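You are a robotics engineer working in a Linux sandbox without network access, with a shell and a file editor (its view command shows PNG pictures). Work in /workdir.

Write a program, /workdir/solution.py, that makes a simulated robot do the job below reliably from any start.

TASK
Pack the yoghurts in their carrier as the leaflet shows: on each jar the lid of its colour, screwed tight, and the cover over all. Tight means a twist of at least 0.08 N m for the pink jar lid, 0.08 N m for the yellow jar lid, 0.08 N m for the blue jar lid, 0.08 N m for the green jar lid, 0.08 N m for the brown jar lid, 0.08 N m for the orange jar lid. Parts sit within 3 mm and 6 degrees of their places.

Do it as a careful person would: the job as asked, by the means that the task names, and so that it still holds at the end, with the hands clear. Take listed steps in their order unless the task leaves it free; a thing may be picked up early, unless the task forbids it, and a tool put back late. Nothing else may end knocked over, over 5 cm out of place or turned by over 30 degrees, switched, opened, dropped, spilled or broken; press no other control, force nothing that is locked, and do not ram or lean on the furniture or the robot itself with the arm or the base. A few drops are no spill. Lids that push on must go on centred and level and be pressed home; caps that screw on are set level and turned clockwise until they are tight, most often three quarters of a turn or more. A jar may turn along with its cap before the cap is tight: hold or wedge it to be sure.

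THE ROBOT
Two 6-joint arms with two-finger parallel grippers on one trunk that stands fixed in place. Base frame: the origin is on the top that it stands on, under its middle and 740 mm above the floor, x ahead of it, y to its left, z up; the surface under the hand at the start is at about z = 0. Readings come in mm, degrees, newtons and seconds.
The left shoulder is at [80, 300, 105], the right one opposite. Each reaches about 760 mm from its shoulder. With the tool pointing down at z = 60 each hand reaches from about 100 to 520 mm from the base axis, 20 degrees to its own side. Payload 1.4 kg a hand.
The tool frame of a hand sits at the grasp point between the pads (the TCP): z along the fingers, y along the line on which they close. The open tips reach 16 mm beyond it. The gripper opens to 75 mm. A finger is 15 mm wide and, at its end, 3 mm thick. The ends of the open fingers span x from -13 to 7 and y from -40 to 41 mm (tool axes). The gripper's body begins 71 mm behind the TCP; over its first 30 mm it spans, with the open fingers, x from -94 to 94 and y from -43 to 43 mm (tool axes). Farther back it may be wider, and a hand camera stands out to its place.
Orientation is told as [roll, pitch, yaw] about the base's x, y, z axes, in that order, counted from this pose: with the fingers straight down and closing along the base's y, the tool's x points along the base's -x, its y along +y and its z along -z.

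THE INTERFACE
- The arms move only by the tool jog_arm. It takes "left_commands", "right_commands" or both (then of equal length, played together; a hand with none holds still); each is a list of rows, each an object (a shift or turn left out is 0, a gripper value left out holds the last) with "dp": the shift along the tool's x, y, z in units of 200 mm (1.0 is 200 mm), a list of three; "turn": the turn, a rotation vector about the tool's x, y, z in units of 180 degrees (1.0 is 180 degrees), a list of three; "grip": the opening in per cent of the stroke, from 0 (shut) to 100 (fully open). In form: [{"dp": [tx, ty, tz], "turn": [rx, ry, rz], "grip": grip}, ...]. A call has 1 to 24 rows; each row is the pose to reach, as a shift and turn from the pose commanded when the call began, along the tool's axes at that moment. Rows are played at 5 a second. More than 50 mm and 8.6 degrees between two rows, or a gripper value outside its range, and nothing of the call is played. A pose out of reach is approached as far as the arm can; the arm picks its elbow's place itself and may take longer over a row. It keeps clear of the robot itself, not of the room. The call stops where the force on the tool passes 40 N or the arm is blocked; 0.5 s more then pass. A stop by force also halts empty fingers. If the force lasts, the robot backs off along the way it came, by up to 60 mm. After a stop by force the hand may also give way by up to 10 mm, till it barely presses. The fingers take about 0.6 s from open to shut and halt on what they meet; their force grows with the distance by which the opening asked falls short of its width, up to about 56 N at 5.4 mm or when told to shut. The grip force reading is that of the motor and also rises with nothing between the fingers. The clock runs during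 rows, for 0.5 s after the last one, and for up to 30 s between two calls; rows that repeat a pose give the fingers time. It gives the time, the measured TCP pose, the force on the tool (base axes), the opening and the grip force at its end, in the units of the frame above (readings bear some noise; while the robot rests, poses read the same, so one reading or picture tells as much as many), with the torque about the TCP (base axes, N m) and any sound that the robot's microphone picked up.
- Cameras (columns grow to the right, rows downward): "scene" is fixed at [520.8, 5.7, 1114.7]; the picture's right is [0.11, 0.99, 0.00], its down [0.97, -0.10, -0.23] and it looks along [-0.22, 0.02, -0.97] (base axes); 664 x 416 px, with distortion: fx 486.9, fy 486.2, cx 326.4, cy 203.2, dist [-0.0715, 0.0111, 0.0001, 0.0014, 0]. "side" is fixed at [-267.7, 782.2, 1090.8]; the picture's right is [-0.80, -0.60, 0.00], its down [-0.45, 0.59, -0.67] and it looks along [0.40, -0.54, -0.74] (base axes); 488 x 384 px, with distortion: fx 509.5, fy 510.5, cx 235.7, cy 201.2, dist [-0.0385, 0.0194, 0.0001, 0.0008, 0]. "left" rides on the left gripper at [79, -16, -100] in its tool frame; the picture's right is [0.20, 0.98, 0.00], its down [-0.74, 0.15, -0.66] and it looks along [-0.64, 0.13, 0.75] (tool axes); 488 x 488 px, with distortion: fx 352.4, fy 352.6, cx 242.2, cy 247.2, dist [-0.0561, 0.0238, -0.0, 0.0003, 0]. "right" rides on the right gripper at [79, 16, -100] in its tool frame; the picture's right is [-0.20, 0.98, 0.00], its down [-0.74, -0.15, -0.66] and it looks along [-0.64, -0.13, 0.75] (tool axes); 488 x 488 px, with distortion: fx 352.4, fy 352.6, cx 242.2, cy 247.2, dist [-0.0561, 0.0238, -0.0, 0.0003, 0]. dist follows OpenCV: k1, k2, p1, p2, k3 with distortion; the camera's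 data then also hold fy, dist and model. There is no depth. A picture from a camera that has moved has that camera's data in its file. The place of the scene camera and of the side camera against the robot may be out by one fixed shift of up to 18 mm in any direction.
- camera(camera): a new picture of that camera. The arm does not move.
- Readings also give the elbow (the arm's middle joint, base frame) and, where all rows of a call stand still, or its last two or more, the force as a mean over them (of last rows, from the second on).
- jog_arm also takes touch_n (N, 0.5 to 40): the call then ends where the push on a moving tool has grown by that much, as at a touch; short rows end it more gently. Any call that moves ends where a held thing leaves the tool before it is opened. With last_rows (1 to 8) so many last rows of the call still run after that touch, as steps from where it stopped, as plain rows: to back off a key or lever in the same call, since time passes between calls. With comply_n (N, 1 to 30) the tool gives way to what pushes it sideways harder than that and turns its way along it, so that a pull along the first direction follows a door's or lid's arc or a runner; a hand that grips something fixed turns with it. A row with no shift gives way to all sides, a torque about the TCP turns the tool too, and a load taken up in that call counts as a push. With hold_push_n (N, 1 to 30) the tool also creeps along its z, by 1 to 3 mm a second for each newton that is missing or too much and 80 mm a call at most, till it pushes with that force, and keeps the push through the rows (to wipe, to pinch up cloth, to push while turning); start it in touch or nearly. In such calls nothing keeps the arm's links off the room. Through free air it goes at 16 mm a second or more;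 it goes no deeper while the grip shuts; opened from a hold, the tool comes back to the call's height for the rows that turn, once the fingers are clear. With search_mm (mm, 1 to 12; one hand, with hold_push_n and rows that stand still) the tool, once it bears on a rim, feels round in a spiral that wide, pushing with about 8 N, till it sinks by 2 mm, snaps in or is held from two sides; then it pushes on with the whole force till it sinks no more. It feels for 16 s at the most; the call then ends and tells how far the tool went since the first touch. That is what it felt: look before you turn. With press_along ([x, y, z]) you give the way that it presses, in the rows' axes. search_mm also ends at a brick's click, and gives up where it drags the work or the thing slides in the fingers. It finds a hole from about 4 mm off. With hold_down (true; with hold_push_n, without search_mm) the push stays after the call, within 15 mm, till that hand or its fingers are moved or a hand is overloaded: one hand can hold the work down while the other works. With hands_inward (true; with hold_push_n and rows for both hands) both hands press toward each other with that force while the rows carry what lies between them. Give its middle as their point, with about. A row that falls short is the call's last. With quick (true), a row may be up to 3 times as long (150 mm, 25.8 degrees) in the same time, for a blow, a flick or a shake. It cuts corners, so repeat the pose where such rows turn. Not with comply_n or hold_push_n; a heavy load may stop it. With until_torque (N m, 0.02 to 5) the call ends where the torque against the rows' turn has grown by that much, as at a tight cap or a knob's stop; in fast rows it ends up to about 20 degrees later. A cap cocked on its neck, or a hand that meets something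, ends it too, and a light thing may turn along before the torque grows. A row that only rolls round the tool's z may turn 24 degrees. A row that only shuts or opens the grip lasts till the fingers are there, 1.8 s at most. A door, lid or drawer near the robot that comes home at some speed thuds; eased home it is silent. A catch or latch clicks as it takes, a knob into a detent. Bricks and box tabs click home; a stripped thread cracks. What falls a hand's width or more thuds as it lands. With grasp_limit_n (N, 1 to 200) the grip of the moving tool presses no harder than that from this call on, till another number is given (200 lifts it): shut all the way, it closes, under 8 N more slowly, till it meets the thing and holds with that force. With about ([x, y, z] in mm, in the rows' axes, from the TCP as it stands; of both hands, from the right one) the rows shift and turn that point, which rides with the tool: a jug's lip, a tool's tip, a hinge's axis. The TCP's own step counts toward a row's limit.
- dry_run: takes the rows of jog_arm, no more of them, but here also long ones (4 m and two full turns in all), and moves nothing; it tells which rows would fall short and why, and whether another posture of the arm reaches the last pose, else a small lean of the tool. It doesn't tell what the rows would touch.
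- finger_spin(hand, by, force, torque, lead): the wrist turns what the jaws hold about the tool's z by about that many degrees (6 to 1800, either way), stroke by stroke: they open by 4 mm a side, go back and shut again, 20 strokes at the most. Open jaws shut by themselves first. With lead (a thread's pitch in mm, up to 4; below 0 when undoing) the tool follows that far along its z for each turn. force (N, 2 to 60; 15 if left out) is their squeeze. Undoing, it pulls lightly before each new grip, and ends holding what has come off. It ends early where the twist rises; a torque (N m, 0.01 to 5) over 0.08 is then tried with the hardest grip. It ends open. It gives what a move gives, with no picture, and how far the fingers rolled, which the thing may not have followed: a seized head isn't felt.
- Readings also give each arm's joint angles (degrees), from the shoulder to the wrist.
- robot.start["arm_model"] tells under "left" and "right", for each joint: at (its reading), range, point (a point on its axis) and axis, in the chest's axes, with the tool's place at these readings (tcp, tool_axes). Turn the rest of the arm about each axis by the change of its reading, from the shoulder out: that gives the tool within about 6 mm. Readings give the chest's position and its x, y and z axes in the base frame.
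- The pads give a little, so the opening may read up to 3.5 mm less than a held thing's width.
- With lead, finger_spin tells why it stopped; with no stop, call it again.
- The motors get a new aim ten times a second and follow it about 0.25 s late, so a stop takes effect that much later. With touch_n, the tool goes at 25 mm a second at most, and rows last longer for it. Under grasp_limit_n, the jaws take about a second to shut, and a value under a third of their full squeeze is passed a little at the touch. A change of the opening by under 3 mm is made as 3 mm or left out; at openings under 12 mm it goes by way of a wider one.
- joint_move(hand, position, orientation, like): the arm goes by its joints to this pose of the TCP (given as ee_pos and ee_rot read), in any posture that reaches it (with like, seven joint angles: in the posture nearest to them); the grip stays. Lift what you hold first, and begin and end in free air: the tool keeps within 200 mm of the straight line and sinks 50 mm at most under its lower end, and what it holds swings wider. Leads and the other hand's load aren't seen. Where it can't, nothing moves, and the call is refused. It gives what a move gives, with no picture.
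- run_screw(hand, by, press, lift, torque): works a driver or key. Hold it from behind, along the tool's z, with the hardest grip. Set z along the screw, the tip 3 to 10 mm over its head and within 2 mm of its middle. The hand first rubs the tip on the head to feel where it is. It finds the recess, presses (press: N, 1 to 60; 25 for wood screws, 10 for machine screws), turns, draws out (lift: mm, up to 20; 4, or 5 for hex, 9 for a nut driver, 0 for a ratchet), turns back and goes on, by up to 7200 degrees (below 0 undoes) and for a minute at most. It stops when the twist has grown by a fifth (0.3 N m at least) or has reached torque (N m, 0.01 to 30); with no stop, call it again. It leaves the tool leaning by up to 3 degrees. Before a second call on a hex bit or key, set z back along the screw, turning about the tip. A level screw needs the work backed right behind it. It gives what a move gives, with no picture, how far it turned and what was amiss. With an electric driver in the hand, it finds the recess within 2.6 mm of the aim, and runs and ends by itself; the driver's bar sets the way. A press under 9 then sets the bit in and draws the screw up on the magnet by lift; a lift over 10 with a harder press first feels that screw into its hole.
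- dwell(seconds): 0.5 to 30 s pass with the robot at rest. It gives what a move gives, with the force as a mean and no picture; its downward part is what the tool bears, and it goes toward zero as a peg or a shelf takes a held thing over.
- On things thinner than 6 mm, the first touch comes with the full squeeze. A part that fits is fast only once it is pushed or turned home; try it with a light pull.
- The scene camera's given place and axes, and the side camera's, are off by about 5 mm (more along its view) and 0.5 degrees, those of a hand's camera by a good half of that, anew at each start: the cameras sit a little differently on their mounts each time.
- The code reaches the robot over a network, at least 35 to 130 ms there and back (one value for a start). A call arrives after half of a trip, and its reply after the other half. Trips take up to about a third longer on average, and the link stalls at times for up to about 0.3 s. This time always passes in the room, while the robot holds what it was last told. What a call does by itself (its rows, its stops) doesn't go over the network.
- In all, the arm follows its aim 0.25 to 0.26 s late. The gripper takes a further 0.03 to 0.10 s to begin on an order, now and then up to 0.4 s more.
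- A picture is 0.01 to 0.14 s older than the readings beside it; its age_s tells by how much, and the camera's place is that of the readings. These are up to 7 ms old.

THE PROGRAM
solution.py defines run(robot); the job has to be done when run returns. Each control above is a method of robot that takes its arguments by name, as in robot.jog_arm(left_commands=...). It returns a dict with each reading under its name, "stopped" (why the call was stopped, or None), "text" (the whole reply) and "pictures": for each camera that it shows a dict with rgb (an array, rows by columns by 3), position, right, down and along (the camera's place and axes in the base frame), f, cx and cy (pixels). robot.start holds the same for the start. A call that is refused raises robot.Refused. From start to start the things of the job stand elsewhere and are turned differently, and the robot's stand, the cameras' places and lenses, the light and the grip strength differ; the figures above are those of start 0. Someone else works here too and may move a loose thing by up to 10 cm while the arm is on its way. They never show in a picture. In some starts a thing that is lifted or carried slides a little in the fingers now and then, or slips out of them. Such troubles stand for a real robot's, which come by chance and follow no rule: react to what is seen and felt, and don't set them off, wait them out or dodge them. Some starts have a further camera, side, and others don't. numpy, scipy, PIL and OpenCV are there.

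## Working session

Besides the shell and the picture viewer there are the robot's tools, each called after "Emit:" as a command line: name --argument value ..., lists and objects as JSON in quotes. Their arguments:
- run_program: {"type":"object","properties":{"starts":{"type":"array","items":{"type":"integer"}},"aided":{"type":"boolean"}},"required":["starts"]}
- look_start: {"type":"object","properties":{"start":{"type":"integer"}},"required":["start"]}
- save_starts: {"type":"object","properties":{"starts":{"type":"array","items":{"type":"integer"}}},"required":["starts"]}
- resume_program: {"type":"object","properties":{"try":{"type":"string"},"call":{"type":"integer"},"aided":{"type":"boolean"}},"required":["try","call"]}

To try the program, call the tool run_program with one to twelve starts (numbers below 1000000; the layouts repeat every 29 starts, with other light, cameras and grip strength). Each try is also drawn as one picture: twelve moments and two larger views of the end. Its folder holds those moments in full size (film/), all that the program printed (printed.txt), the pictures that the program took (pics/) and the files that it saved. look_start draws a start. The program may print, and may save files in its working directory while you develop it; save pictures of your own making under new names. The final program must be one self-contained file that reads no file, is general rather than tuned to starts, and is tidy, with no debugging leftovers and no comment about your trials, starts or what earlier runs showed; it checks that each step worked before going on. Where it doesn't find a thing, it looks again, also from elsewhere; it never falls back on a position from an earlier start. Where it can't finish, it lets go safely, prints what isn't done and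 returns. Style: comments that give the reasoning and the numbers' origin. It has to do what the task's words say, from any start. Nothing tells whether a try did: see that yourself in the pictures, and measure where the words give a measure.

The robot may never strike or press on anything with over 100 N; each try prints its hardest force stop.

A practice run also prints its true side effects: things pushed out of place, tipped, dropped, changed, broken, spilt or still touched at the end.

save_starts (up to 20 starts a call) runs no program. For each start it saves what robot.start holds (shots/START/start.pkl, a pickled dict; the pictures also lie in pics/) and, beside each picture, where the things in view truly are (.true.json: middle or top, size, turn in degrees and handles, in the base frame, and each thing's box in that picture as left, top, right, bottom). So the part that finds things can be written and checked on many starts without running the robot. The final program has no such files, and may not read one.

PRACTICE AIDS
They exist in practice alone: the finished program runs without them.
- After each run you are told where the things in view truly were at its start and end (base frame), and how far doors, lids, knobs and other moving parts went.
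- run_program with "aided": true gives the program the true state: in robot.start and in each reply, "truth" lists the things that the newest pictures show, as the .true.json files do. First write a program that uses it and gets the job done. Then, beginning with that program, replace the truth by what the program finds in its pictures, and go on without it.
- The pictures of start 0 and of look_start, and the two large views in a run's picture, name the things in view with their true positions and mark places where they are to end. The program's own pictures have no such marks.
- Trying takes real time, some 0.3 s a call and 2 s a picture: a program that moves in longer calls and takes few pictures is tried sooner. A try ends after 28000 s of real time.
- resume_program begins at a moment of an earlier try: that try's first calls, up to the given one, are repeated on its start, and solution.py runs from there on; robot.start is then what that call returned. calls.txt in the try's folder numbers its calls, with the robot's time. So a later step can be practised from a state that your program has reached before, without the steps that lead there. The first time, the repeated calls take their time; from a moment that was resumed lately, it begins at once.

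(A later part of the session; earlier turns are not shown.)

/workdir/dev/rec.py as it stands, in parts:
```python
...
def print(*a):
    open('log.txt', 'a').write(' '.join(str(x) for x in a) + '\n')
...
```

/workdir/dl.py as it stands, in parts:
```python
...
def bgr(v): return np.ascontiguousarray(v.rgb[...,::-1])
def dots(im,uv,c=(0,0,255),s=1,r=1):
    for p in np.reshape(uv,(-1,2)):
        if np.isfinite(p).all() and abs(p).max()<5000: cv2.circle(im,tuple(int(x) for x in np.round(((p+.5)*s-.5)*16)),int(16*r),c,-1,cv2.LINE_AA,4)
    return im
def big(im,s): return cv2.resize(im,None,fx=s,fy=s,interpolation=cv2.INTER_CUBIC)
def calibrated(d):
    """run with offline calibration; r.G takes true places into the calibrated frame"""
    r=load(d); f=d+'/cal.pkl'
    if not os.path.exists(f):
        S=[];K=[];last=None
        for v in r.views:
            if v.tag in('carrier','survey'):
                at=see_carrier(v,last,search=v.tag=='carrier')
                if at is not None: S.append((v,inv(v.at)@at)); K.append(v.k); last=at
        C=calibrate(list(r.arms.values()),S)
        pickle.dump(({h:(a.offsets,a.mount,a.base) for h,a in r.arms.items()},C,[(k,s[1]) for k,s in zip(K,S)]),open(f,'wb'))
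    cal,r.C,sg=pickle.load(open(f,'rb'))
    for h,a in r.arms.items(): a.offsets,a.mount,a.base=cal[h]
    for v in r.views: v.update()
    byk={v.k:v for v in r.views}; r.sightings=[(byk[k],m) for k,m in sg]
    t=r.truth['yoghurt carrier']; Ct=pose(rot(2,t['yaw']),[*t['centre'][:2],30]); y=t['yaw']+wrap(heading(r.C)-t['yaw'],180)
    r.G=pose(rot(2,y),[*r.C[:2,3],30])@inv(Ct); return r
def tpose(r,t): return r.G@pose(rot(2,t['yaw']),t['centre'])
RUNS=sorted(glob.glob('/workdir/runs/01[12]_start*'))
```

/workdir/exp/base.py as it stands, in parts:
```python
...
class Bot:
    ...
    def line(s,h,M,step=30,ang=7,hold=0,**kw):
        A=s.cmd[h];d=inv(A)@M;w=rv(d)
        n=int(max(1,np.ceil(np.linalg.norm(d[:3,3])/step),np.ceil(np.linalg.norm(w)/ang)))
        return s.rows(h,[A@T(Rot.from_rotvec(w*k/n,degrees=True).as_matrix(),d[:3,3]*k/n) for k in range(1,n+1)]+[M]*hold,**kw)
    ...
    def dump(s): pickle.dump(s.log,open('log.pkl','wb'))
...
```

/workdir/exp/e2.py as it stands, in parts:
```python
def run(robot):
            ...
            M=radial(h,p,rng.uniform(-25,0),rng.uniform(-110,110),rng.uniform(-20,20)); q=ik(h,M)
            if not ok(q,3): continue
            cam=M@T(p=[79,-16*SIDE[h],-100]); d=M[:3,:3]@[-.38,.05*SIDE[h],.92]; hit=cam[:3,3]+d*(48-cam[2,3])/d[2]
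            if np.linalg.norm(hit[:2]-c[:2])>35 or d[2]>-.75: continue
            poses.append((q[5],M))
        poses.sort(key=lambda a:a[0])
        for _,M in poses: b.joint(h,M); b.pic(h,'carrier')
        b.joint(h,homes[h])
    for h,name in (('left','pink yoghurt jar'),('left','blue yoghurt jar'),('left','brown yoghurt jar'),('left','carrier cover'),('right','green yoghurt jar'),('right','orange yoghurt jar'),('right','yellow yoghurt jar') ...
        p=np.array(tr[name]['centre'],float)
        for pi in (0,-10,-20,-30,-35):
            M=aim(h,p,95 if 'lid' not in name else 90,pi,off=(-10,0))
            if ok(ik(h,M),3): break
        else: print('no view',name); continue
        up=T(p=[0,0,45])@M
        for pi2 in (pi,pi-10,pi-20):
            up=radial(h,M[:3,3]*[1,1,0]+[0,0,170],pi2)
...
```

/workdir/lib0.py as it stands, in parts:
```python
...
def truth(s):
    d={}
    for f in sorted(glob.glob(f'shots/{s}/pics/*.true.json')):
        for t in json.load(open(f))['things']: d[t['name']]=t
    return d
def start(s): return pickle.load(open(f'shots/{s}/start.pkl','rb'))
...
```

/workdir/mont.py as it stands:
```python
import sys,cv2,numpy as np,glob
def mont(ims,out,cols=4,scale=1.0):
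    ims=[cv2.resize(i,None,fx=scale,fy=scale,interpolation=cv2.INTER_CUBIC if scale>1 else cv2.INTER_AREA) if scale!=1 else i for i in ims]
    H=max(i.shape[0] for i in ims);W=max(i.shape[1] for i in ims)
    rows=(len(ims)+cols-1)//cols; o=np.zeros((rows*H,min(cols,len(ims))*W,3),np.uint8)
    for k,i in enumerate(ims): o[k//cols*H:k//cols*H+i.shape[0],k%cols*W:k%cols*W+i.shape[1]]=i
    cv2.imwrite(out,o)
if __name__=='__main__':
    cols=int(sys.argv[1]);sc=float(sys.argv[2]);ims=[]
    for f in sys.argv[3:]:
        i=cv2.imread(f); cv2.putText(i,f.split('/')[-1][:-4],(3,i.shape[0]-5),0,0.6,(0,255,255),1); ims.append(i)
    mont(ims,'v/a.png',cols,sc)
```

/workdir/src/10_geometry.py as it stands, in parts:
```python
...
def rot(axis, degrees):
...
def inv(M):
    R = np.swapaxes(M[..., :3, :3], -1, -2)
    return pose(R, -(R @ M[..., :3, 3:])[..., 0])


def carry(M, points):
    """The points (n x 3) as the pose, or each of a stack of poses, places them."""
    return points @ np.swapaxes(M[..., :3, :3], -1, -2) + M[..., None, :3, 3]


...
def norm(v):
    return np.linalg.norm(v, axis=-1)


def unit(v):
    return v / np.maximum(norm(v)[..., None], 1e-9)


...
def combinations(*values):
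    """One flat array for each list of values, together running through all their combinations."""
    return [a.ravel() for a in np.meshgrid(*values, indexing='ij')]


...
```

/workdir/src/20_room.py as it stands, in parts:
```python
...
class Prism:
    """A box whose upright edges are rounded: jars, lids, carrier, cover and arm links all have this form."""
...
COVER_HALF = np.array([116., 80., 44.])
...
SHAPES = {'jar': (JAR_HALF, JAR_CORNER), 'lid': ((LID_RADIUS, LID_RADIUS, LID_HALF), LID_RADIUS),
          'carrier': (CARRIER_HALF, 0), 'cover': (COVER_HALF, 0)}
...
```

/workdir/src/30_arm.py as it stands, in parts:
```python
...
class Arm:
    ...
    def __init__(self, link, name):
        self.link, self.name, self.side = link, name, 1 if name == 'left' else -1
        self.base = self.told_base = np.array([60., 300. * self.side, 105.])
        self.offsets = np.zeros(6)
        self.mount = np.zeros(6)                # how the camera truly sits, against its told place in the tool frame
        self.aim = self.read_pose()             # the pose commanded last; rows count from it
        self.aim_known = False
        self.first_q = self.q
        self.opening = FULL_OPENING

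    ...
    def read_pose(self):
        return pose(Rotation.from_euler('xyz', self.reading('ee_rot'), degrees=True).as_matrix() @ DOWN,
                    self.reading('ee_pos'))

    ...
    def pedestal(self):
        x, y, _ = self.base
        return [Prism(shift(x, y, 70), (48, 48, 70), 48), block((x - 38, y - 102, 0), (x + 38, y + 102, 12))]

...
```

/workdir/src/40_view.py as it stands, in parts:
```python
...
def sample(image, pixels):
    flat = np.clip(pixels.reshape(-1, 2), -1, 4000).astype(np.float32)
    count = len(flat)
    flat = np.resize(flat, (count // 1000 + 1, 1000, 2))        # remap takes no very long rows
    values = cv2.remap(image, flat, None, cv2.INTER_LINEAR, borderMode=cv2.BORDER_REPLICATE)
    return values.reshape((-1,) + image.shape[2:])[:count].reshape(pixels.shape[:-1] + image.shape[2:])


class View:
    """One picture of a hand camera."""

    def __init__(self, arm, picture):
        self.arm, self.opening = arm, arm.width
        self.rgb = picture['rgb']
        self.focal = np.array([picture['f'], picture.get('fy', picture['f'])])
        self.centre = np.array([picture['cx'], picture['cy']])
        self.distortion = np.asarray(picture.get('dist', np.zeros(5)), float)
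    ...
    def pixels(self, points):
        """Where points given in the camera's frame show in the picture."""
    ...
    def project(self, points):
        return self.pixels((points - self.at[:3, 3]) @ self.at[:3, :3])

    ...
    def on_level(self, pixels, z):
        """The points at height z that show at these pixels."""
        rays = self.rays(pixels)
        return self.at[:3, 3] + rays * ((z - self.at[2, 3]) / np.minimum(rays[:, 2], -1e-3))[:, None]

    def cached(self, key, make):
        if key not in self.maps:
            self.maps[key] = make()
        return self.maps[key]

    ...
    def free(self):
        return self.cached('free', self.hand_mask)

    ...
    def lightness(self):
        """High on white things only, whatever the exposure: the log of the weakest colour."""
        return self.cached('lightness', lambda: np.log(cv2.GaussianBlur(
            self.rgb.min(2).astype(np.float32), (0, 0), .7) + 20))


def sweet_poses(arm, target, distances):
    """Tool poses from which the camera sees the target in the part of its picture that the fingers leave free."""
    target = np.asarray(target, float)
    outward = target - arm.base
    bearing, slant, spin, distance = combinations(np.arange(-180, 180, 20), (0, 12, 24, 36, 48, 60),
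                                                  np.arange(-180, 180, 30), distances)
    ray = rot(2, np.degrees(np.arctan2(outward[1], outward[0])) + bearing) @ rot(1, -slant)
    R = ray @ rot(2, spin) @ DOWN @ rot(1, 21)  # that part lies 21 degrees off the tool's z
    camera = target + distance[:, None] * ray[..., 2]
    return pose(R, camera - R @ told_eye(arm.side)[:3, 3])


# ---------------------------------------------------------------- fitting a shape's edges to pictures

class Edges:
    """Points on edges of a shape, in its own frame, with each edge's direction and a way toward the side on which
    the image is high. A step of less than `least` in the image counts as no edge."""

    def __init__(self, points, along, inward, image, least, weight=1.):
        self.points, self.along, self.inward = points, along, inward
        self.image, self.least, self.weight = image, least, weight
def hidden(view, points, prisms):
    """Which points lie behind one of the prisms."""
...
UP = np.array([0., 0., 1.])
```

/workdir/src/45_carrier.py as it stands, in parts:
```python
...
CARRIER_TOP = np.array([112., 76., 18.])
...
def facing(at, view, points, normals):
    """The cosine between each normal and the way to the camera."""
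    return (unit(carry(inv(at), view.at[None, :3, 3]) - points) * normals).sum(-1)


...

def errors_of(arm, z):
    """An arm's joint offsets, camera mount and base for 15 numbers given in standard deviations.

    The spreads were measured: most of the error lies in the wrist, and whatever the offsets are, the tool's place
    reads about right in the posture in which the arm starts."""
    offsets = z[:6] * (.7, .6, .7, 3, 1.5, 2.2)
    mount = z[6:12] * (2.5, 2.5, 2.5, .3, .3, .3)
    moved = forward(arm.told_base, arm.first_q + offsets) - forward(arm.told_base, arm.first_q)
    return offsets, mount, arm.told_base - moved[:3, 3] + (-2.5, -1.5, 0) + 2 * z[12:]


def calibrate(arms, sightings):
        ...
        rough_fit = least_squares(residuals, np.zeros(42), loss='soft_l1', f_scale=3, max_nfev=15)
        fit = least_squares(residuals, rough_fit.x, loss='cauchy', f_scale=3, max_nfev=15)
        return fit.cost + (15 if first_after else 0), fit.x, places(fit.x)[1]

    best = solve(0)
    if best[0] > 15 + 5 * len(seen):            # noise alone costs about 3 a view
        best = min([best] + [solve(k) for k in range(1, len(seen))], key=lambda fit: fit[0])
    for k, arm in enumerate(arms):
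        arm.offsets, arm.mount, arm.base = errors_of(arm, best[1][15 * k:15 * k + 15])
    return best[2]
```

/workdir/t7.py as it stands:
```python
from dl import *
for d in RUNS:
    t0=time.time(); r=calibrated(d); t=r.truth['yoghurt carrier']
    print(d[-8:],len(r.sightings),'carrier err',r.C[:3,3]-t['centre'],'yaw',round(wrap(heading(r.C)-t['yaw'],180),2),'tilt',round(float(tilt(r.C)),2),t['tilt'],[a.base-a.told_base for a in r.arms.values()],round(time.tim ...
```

View /workdir/v/a.png

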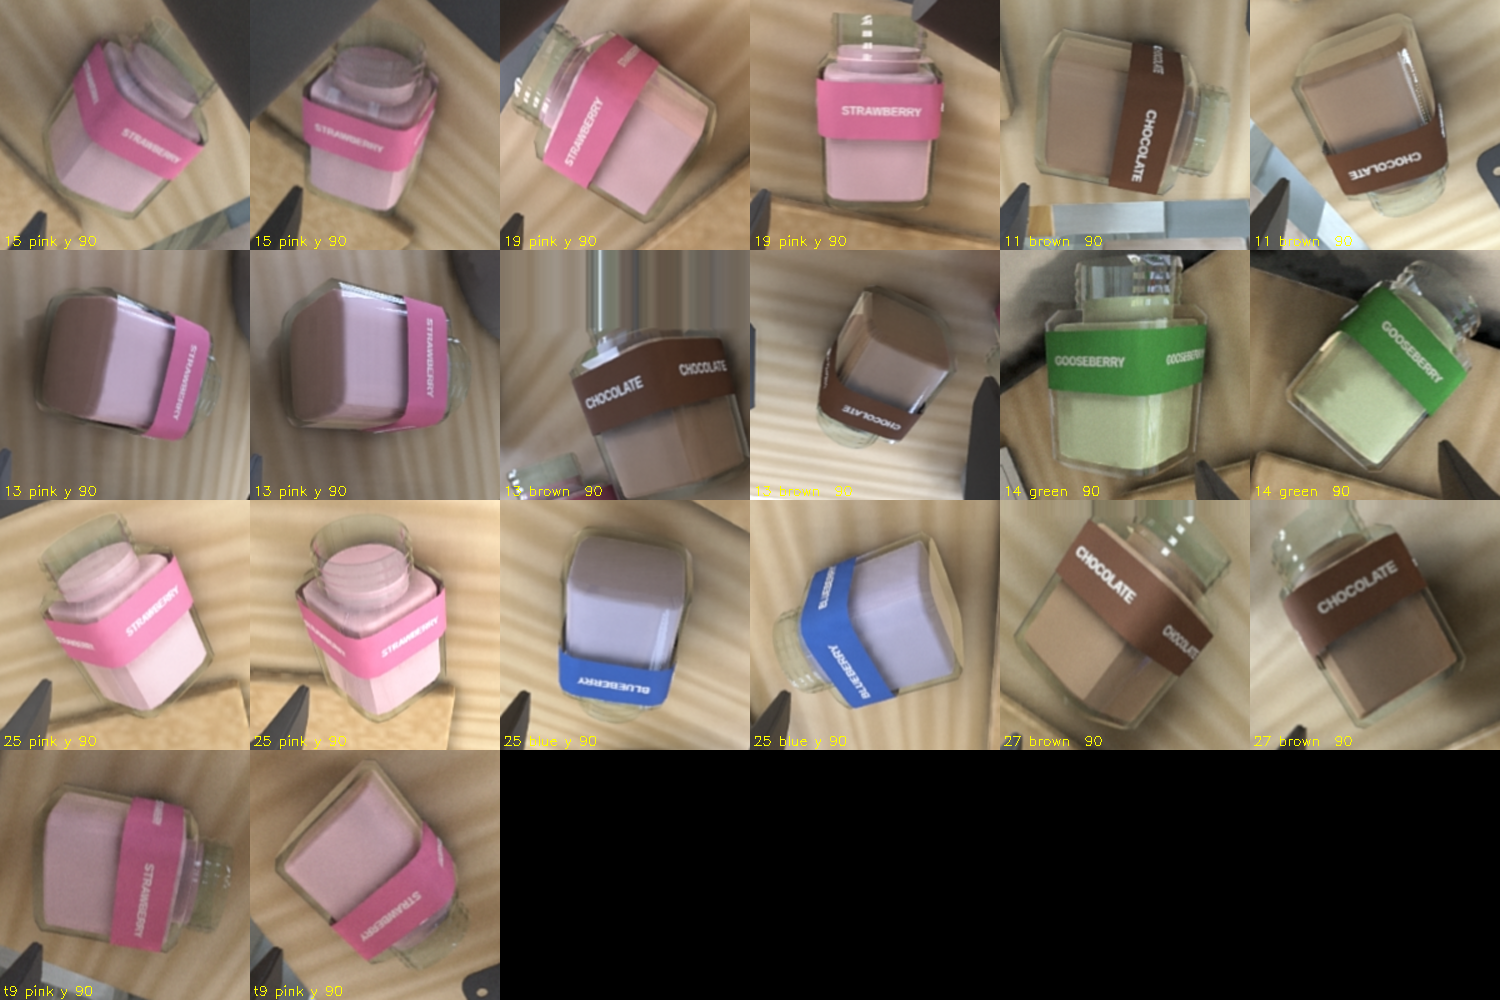

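```bash
cd /workdir && cat > t8.py <<'EOF'
from dl import *
from collections import defaultdict
rng=np.random.default_rng(0)
F=defaultdict(list)
for d in RUNS:
    r=calibrated(d); white={}
    for h,a in r.arms.items():
        w=[]
        for v,m in r.sightings:
            if v.arm is a:
                P=np.array([(x,y,18.) for x in(-38,38) for y in range(-60,61,10)]+[(x,0,18.) for x in range(-100,101,10)])
                uv=v.pixels(carry(m,P)); c=sample(v.rgb.astype(np.float32),uv)[sample(v.free,uv)>.9]
                w.append(np.r_[np.median(np.log(c/c[:,1:2]),0),np.median(c.max(1))])
        white[a]=np.median(w,0); print(d[-2:],h,white[a],np.std(w,0))
    for v in r.views:
        L=np.log(cv2.GaussianBlur(v.rgb.astype(np.float32),(0,0),.7)+4)-white[v.arm][:3].astype(np.float32)
        f=np.dstack([L[...,0]-L[...,1],L[...,2]-L[...,1],L[...,1]-np.median(L[...,1][v.free>0])])
        things={n:t for n,t in v.truth.items() if 'jar' in n and 'board' not in n}
        prisms=[Prism(tpose(r,t),*SHAPES['lid' if 'lid' in n else 'jar']) if t['tilt']==0 else Prism(tpose(r,t),(40,40,45),40) for n,t in things.items()]
        t=v.truth.get('carrier cover'); extra=[Prism(tpose(r,t),COVER_HALF)] if t else []
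        mask=v.free.copy()
        for k,(n,t) in enumerate(things.items()):
            at=tpose(r,t); c=n.split()[0]
            uv=v.project(at[:3,3]); cv2.circle(mask,tuple(int(x) for x in uv),int(350*60/norm(at[:3,3]-v.at[:3,3])),0,-1)
            if t['tilt'] or norm(at[:3,3]-v.at[:3,3])>420: continue
            def get(P,N,key):
                ok=facing(at,v,P,N)>.35; W=carry(at,P); uv=v.project(W); ok&=sample(v.free,uv)>.9; ok&=~hidden(v,W,prisms[:k]+prisms[k+1:]+extra+v.arm.pedestal())
                if ok.any(): F[key].append(sample(f,uv[ok]))
            if 'lid' in n:
                a=rng.uniform(0,360,12); P=rot(2,a)@[15,0,8.]; get(P,np.tile(UP,(12,1)),('lid',c)); P=rot(2,a)@[24,0,0.]; get(P,unit(P),('lidside',c))
            else:
                R=rot(2,np.repeat([0,90,180,270],6)); N=R[...,0]
                get((R@np.c_[np.full(24,25),rng.uniform(-12,12,24),5+rng.choice([-6,6],24)][...,None])[...,0],N,('band',c))
                get((R@np.c_[np.full(24,22),rng.uniform(-12,12,24),rng.uniform(-28,-14,24)][...,None])[...,0],N,('body',c))
        uv=rng.uniform(0,487,(400,2)); W=v.on_level(uv,6); ok=(sample(mask,uv)>.9)&(W[:,0]>60)&(W[:,0]<590)&(abs(W[:,1])<450)
        if ok.any(): F['bg',''].append(sample(f,uv[ok]))
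F={k:np.concatenate(x) for k,x in F.items()}; pickle.dump(F,open('col.pkl','wb'))
for k in sorted(F): print(k,len(F[k]),np.percentile(F[k],[5,50,95],axis=0).T.ravel())
COL=dict(pink=(180,100,255),yellow=(0,220,220),blue=(255,80,0),green=(0,170,0),brown=(30,60,130),orange=(0,130,255)); COL['']=(170,170,170)
ims=[]
for kinds,ax in((('bg','lid','lidside','band'),(0,1)),(('bg','lid','lidside','band'),(0,2)),(('bg','body'),(0,1))):
    im=np.full((700,560,3),255,np.uint8); s=(250,220) if 'lid' in kinds else (700,600)
    for g in np.arange(-2,2.1,.25): cv2.line(im,(int(260+g*s[0]),0),(int(260+g*s[0]),700),(230,230,230) if g else (0,0,0)); cv2.line(im,(0,int(300-g*s[1])),(700,int(300-g*s[1])),(230,230,230) if g else (0,0,0))
    for k in sorted(F,key=lambda k:k[0]!='bg'):
        if k[0] in kinds:
            x=F[k][rng.permutation(len(F[k]))[:20000 if k[0]=='bg' else 700]]; dots(im,np.c_[260+x[:,ax[0]]*s[0],300-x[:,ax[1]]*s[1]],COL[k[1]],r=.5)
    ims.append(im)
mont(ims,'v/a.png',3)
EOF
python3 t8.py
```

```text
15 left [  0.     0.    -0.06 197.47] [ 0.   0.   0.  11.2]
15 right [ -0.01   0.    -0.03 218.12] [0.   0.   0.   7.23]
19 left [  0.07   0.    -0.14 173.25] [0.   0.   0.   4.43]
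19 right [ -0.01   0.    -0.09 231.48] [ 0.    0.    0.01 20.73]
23 left [ -0.02   0.    -0.01 186.09] [0.   0.   0.   7.16]
23 right [ -0.05   0.     0.02 234.25] [ 0.    0.    0.01 10.54]
11 left [ -0.02   0.    -0.05 215.94] [ 0.    0.    0.   11.53]
11 right [ -0.01   0.    -0.02 240.16] [ 0.    0.    0.01 13.62]
13 left [ -0.01   0.    -0.01 174.91] [ 0.    0.    0.   10.05]
13 right [ -0.02   0.    -0.   195.52] [ 0.    0.    0.01 12.71]
14 left [  0.01   0.    -0.08 220.71] [0.   0.   0.   9.98]
14 right [ -0.     0.    -0.04 227.28] [0.   0.   0.01 6.18]
17 left [  0.01   0.    -0.1  193.96] [0. 0. 0. 6.]
17 right [  0.04   0.    -0.1  240.57] [0.01 0.   0.01 8.2 ]
22 left [  0.01   0.    -0.09 188.  ] [0.   0.   0.01 9.94]
22 right [  0.01   0.    -0.06 216.78] [ 0.    0.    0.01 16.5 ]
25 left [  0.02   0.    -0.08 231.25] [ 0.    0.    0.   15.15]
25 right [  0.06   0.    -0.1  233.66] [0.01 0.   0.01 9.23]
27 left [ -0.01   0.    -0.08 164.64] [0.   0.   0.   6.12]
27 right [  0.03   0.    -0.09 220.16] [0.01 0.   0.01 9.56]
t9 left [  0.05   0.    -0.09 153.88] [0.   0.   0.   7.24]
t9 right [  0.03   0.    -0.08 227.47] [0.   0.   0.01 8.62]
('band', 'blue') 152 [-0.43 -0.24 -0.08  0.29  0.47  0.66 -1.   -0.51  0.03]
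('band', 'brown') 267 [ 0.12  0.31  0.41 -0.29 -0.15  0.04 -1.26 -0.76 -0.14]
('band', 'green') 250 [-0.71 -0.5  -0.1  -0.72 -0.57 -0.2  -0.55 -0.1   0.13]
('band', 'orange') 332 [ 0.31  0.58  0.65 -1.1  -0.82 -0.2  -0.81 -0.37 -0.02]
('band', 'pink') 80 [ 0.17  0.53  0.71  0.16  0.28  0.35 -0.8  -0.16  0.16]
('band', 'yellow') 423 [ 0.11  0.17  0.25 -1.47 -1.22 -0.39 -0.62 -0.05  0.24]
('bg', '') 63177 [-0.05  0.1   0.18 -0.27 -0.13  0.09 -0.6   0.01  0.39]
('body', 'blue') 149 [-0.04  0.04  0.11 -0.04  0.15  0.32 -0.7  -0.28  0.19]
('body', 'brown') 269 [ 0.13  0.2   0.29 -0.24 -0.18 -0.07 -0.83 -0.51 -0.15]
('body', 'green') 261 [-0.36 -0.04  0.09 -0.49 -0.23 -0.09 -0.59 -0.03  0.2 ]
('body', 'orange') 331 [ 0.09  0.17  0.27 -0.34 -0.25 -0.09 -0.54 -0.2   0.06]
('body', 'pink') 82 [ 0.1   0.18  0.27 -0.14  0.06  0.13 -0.5  -0.04  0.27]
('body', 'yellow') 417 [-0.01  0.05  0.18 -0.68 -0.27 -0.06 -0.45 -0.13  0.22]
('lid', 'blue') 325 [-0.47 -0.34 -0.27  0.52  0.59  0.68 -0.57 -0.39 -0.15]
('lid', 'brown') 538 [ 0.25  0.34  0.39 -0.3  -0.21 -0.13 -0.87 -0.67 -0.45]
('lid', 'green') 800 [-0.63 -0.58 -0.5  -0.69 -0.62 -0.56 -0.19 -0.03  0.08]
('lid', 'orange') 571 [ 0.42  0.52  0.59 -0.96 -0.73 -0.52 -0.41 -0.16  0.01]
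('lid', 'pink') 501 [ 0.52  0.58  0.63  0.24  0.29  0.31 -0.42 -0.27 -0.1 ]
('lid', 'yellow') 209 [ 0.02  0.11  0.15 -1.19 -1.01 -0.75  0.11  0.23  0.4 ]
('lidside', 'blue') 69 [-0.34 -0.19  0.02  0.    0.52  0.65 -1.25 -0.83  0.18]
('lidside', 'brown') 112 [ 0.25  0.36  0.43 -0.44 -0.35 -0.22 -1.6  -1.11 -0.65]
('lidside', 'green') 157 [-0.55 -0.42 -0.06 -0.74 -0.65 -0.35 -0.87 -0.63 -0.13]
('lidside', 'orange') 99 [ 0.46  0.58  0.66 -1.12 -0.86 -0.51 -1.24 -0.67 -0.3 ]
('lidside', 'pink') 122 [ 0.53  0.62  0.68  0.04  0.25  0.31 -1.15 -0.73 -0.36]
('lidside', 'yellow') 38 [ 0.15  0.21  0.26 -1.27 -0.89 -0.24 -0.84 -0.57 -0.06]
```

View /workdir/v/a.png

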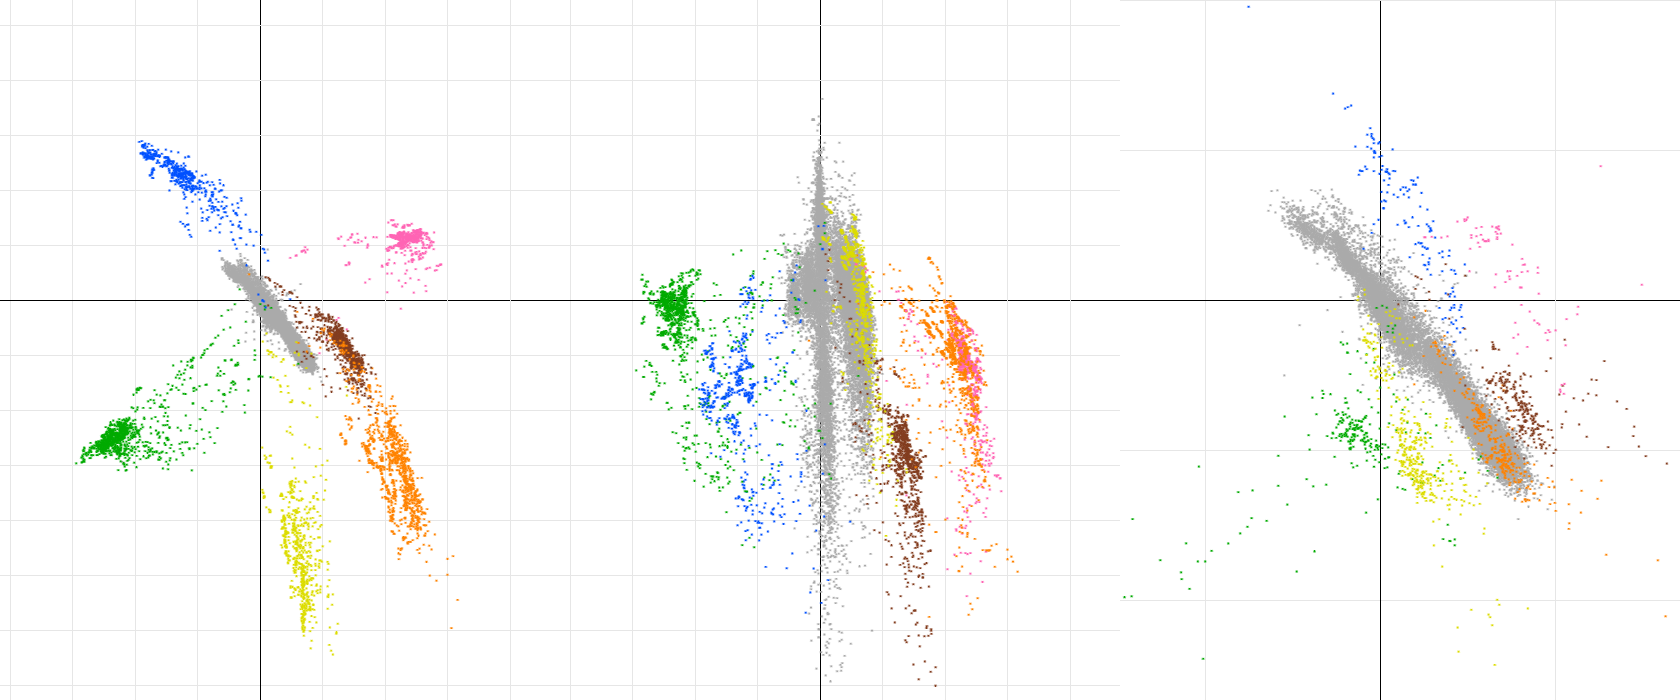

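```bash
cd /workdir && cat > t8.py <<'EOF'
from dl import *
ims=[]
for d in RUNS:
    r=calibrated(d)
    for v in r.views:
        t=v.truth.get('carrier cover')
        if v.tag=='carrier cover':
            im=bgr(v); at=tpose(r,t)
            P=np.array(combinations((-116,116),(-80,80),(-44,44))).T*1.
            dots(im,v.project(carry(at,P)),r=2); cv2.putText(im,f"{d[-2:]} {t['centre']} {t['yaw']} {t['tilt']}",(3,480),0,.45,(0,255,255),1); ims.append(im)
print(len(ims),t); mont(ims[:8],'v/a.png',4,.9)
EOF
python3 t8.py
```

```text
14 {'name': 'carrier cover', 'centre': [446.0, 365.0, 56.0], 'size': [232.0, 160.0, 88.0], 'yaw': 94.0, 'tilt': 0, 'foot_top_z': [12.0, 100.0]}
```

View /workdir/v/a.png

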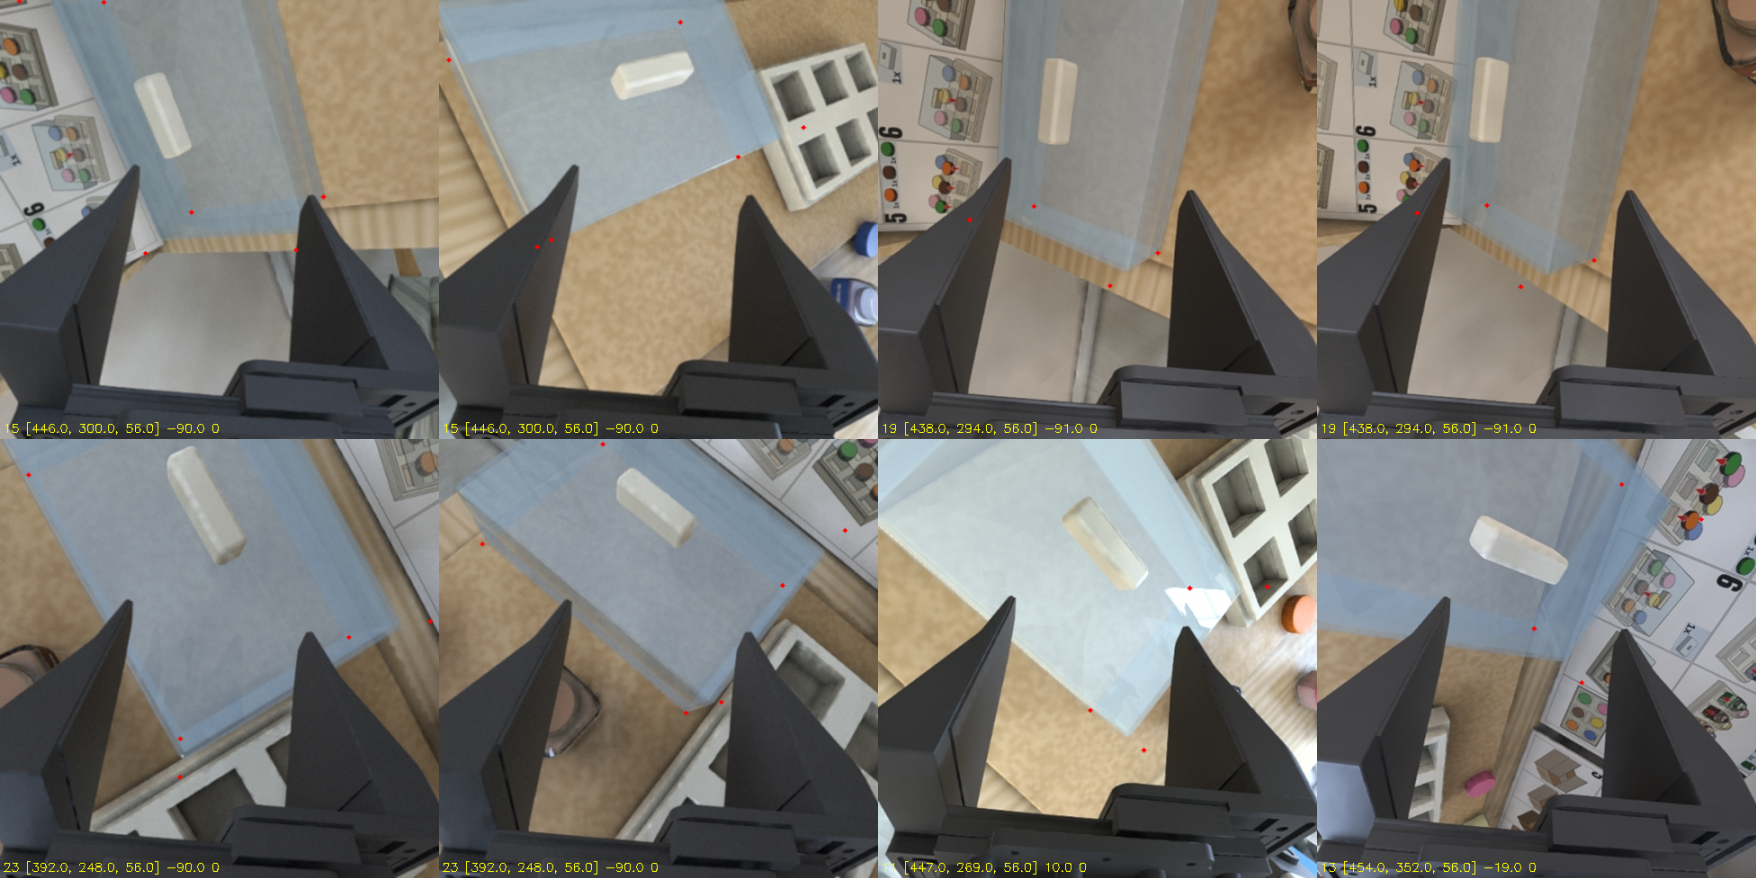

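```bash
cd /workdir && cat > t8.py <<'EOF'
from dl import *
ims=[]
for d in [RUNS[0],RUNS[2],RUNS[6]]:
    r=calibrated(d)
    t=r.truth['carrier cover']; at=tpose(r,t)
    vs=[v for v in r.views if v.truth.get('carrier cover',{}).get('centre')==t['centre'] and sample(v.free,v.project(carry(at,np.array([[-30,0,44.],[30,0,44]])))).min()>.9]
    vs.sort(key=lambda v:norm(v.at[:3,3]-at[:3,3]))
    for v in vs[:4]:
        c=(inv(at)@v.at)[:3,3]
        a,b=np.meshgrid(np.arange(-40,40,.2),np.arange(-30,30,.2))
        im=sample(bgr(v),v.project(carry(at,np.stack([a,b,0*a+44],-1)))).copy()
        for k in range(-40,40,10): cv2.line(im,(int((k+40)/.2),0),(int((k+40)/.2),300),(0,0,255) if k==0 else (0,160,0),1)
        for k in range(-30,30,10): cv2.line(im,(0,int((k+30)/.2)),(400,int((k+30)/.2)),(0,0,255) if k==0 else (0,160,0),1)
        cv2.putText(im,str(c.round()),(3,290),0,.5,(0,0,0),1); ims.append(im)
mont(ims,'v/a.png',4)
EOF
python3 t8.py
```

```text
(no output)
```

View /workdir/v/a.png

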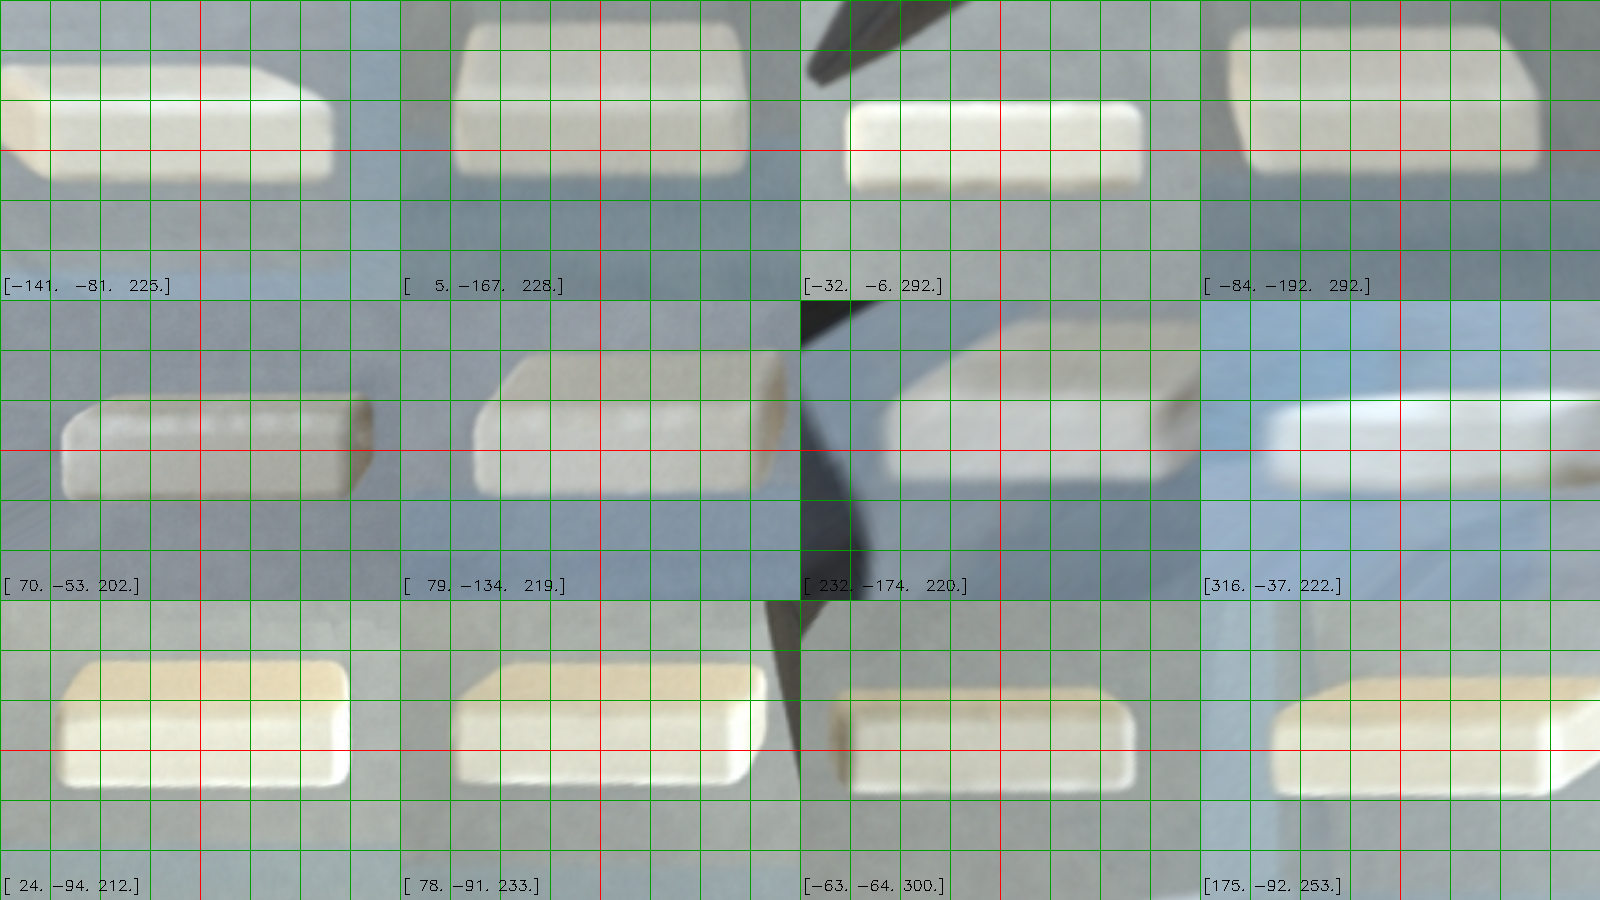

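```bash
cd /workdir && python3 - <<'EOF'
def sub(f,pairs):
    s=open(f).read()
    for a,b in pairs:
        assert a in s,(f,a)
        s=s.replace(a,b)
    open(f,'w').write(s)
sub('src/30_arm.py',[("""        self.aim = self.read_pose()             # the pose""","""        self.white = np.zeros(3)                # the log of the colour in which that camera shows white
        self.aim = self.read_pose()             # the pose""")])
sub('src/40_view.py',[('''            self.rgb.min(2).astype(np.float32), (0, 0), .7) + 20))
''','''            self.rgb.min(2).astype(np.float32), (0, 0), .7) + 20))

    @property
    def tint(self):
        """The logs of red and of blue over green: zero on white, and much the same in light and shade."""
        def make():
            logs = np.log(cv2.GaussianBlur(self.rgb.astype(np.float32), (0, 0), .8) + 4) - self.arm.white
            return (logs[..., ::2] - logs[..., 1:2]).astype(np.float32)
        return self.cached('tint', make)

    @property
    def blueness(self):
        return self.cached('blueness', lambda: self.tint[..., 1] - self.tint[..., 0])

    def colour(self, name):
        """1 where the picture has the colour of this lid and label, falling to 0 toward any other known tint."""
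        def make():
            away = {key: off_line(self.tint, *ends) for key, ends in TINTS.items()}
            own = away.pop(name)
            other = np.min(list(away.values()), 0)
            return np.clip(1.5 * other / (other + own + .01) - .25, 0, 1).astype(np.float32)
        return self.cached(name, make)
'''),
('''class View:''','''# Measured tints. Each spreads along a line, from its glossy to its shaded look.
TINTS = {'pink': ((.45, .22), (.68, .3)), 'yellow': ((.08, -.75), (.2, -1.5)), 'blue': ((-.22, .44), (-.47, .7)),
         'green': ((-.4, -.5), (-.7, -.72)), 'brown': ((.29, -.12), (.42, -.38)), 'orange': ((.42, -.55), (.66, -1.15)),
         'grey to wood': ((-.15, .18), (.21, -.3)), 'berry yoghurt': ((.03, .17), (.2, .04)),
         'other yoghurt': ((-.05, -.23), (.06, -.3))}


def off_line(tints, start, end):
    x, y, (dx, dy) = tints[..., 0] - start[0], tints[..., 1] - start[1], (end[0] - start[0], end[1] - start[1])
    along = np.clip((x * dx + y * dy) / (dx * dx + dy * dy), 0, 1)
    return np.hypot(x - along * dx, y - along * dy)


class View:''')])
sub('src/45_carrier.py',[('''def errors_of(''','''def white_of(sightings):
    """The log of the colour of the carrier's white top in these views."""
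    strip = np.array([(x, 0, CARRIER_TOP[2]) for x in range(-100, 101, 10)])
    colours = np.concatenate([sample(view.rgb, pixels)[sample(view.free, pixels) > .9]
                              for view, at in sightings for pixels in [view.pixels(carry(at, strip))]]) + 4.
    return np.median(np.log(colours / colours[:, 1:2]), 0)


def errors_of('''),
('''best[1][15 * k:15 * k + 15])
''','''best[1][15 * k:15 * k + 15])
        if k in owner:
            arm.white = white_of([sighting for sighting in sightings if sighting[0].arm is arm])
''')])
sub('dl.py',[("(a.offsets,a.mount,a.base) for h","(a.offsets,a.mount,a.base,a.white) for h"),("a.offsets,a.mount,a.base=cal[h]","a.offsets,a.mount,a.base,a.white=cal[h]")])
EOF
rm runs/*/cal.pkl; python3 t7.py >/dev/null; cat > t8.py <<'EOF'
from dl import *
import warnings; warnings.simplefilter('ignore')
ims=[]
for d in [RUNS[k] for k in (1,2,3,7)]:
    r=calibrated(d); vs=[v for v in r.views if v.tag in('carrier','survey')]
    x,y=np.meshgrid(np.arange(700,60,-2.5),np.arange(560,-560,-2.5),indexing='ij')
    def stack(z,get):
        out=[]
        for v in vs:
            P=np.stack([x,y,0*x+z],-1); uv=v.project(P); ok=(sample(v.free,uv)>.9)&(norm(P-v.at[:3,3])<520)
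            s=sample(get(v),uv).astype(np.float32); s[~ok]=np.nan; out.append(s)
        return np.array(out)
    rgb=np.nanmedian(stack(12,bgr),0); ims.append(np.nan_to_num(rgb).astype(np.uint8))
    b=np.nanmedian(stack(0,lambda v:v.blueness),0); ims.append(cv2.cvtColor(np.clip(np.nan_to_num(128+b*200),0,255).astype(np.uint8),8))
    S=stack(12,lambda v:np.log(cv2.GaussianBlur(v.rgb[...,1].astype(np.float32),(0,0),1)+10))
    g=np.hypot(np.nanmedian(np.gradient(S,axis=1),0),np.nanmedian(np.gradient(S,axis=2),0)); ims.append(cv2.cvtColor(np.clip(np.nan_to_num(g*2500),0,255).astype(np.uint8),8))
    b=np.nanpercentile(stack(80,lambda v:v.blueness)[:,::2,::2],25,axis=0); ims.append(big(cv2.cvtColor(np.clip(np.nan_to_num(128+b*200),0,255).astype(np.uint8),8),2))
mont(ims,'v/a.png',4)
EOF
python3 t8.py
```

```text
(no output)
```

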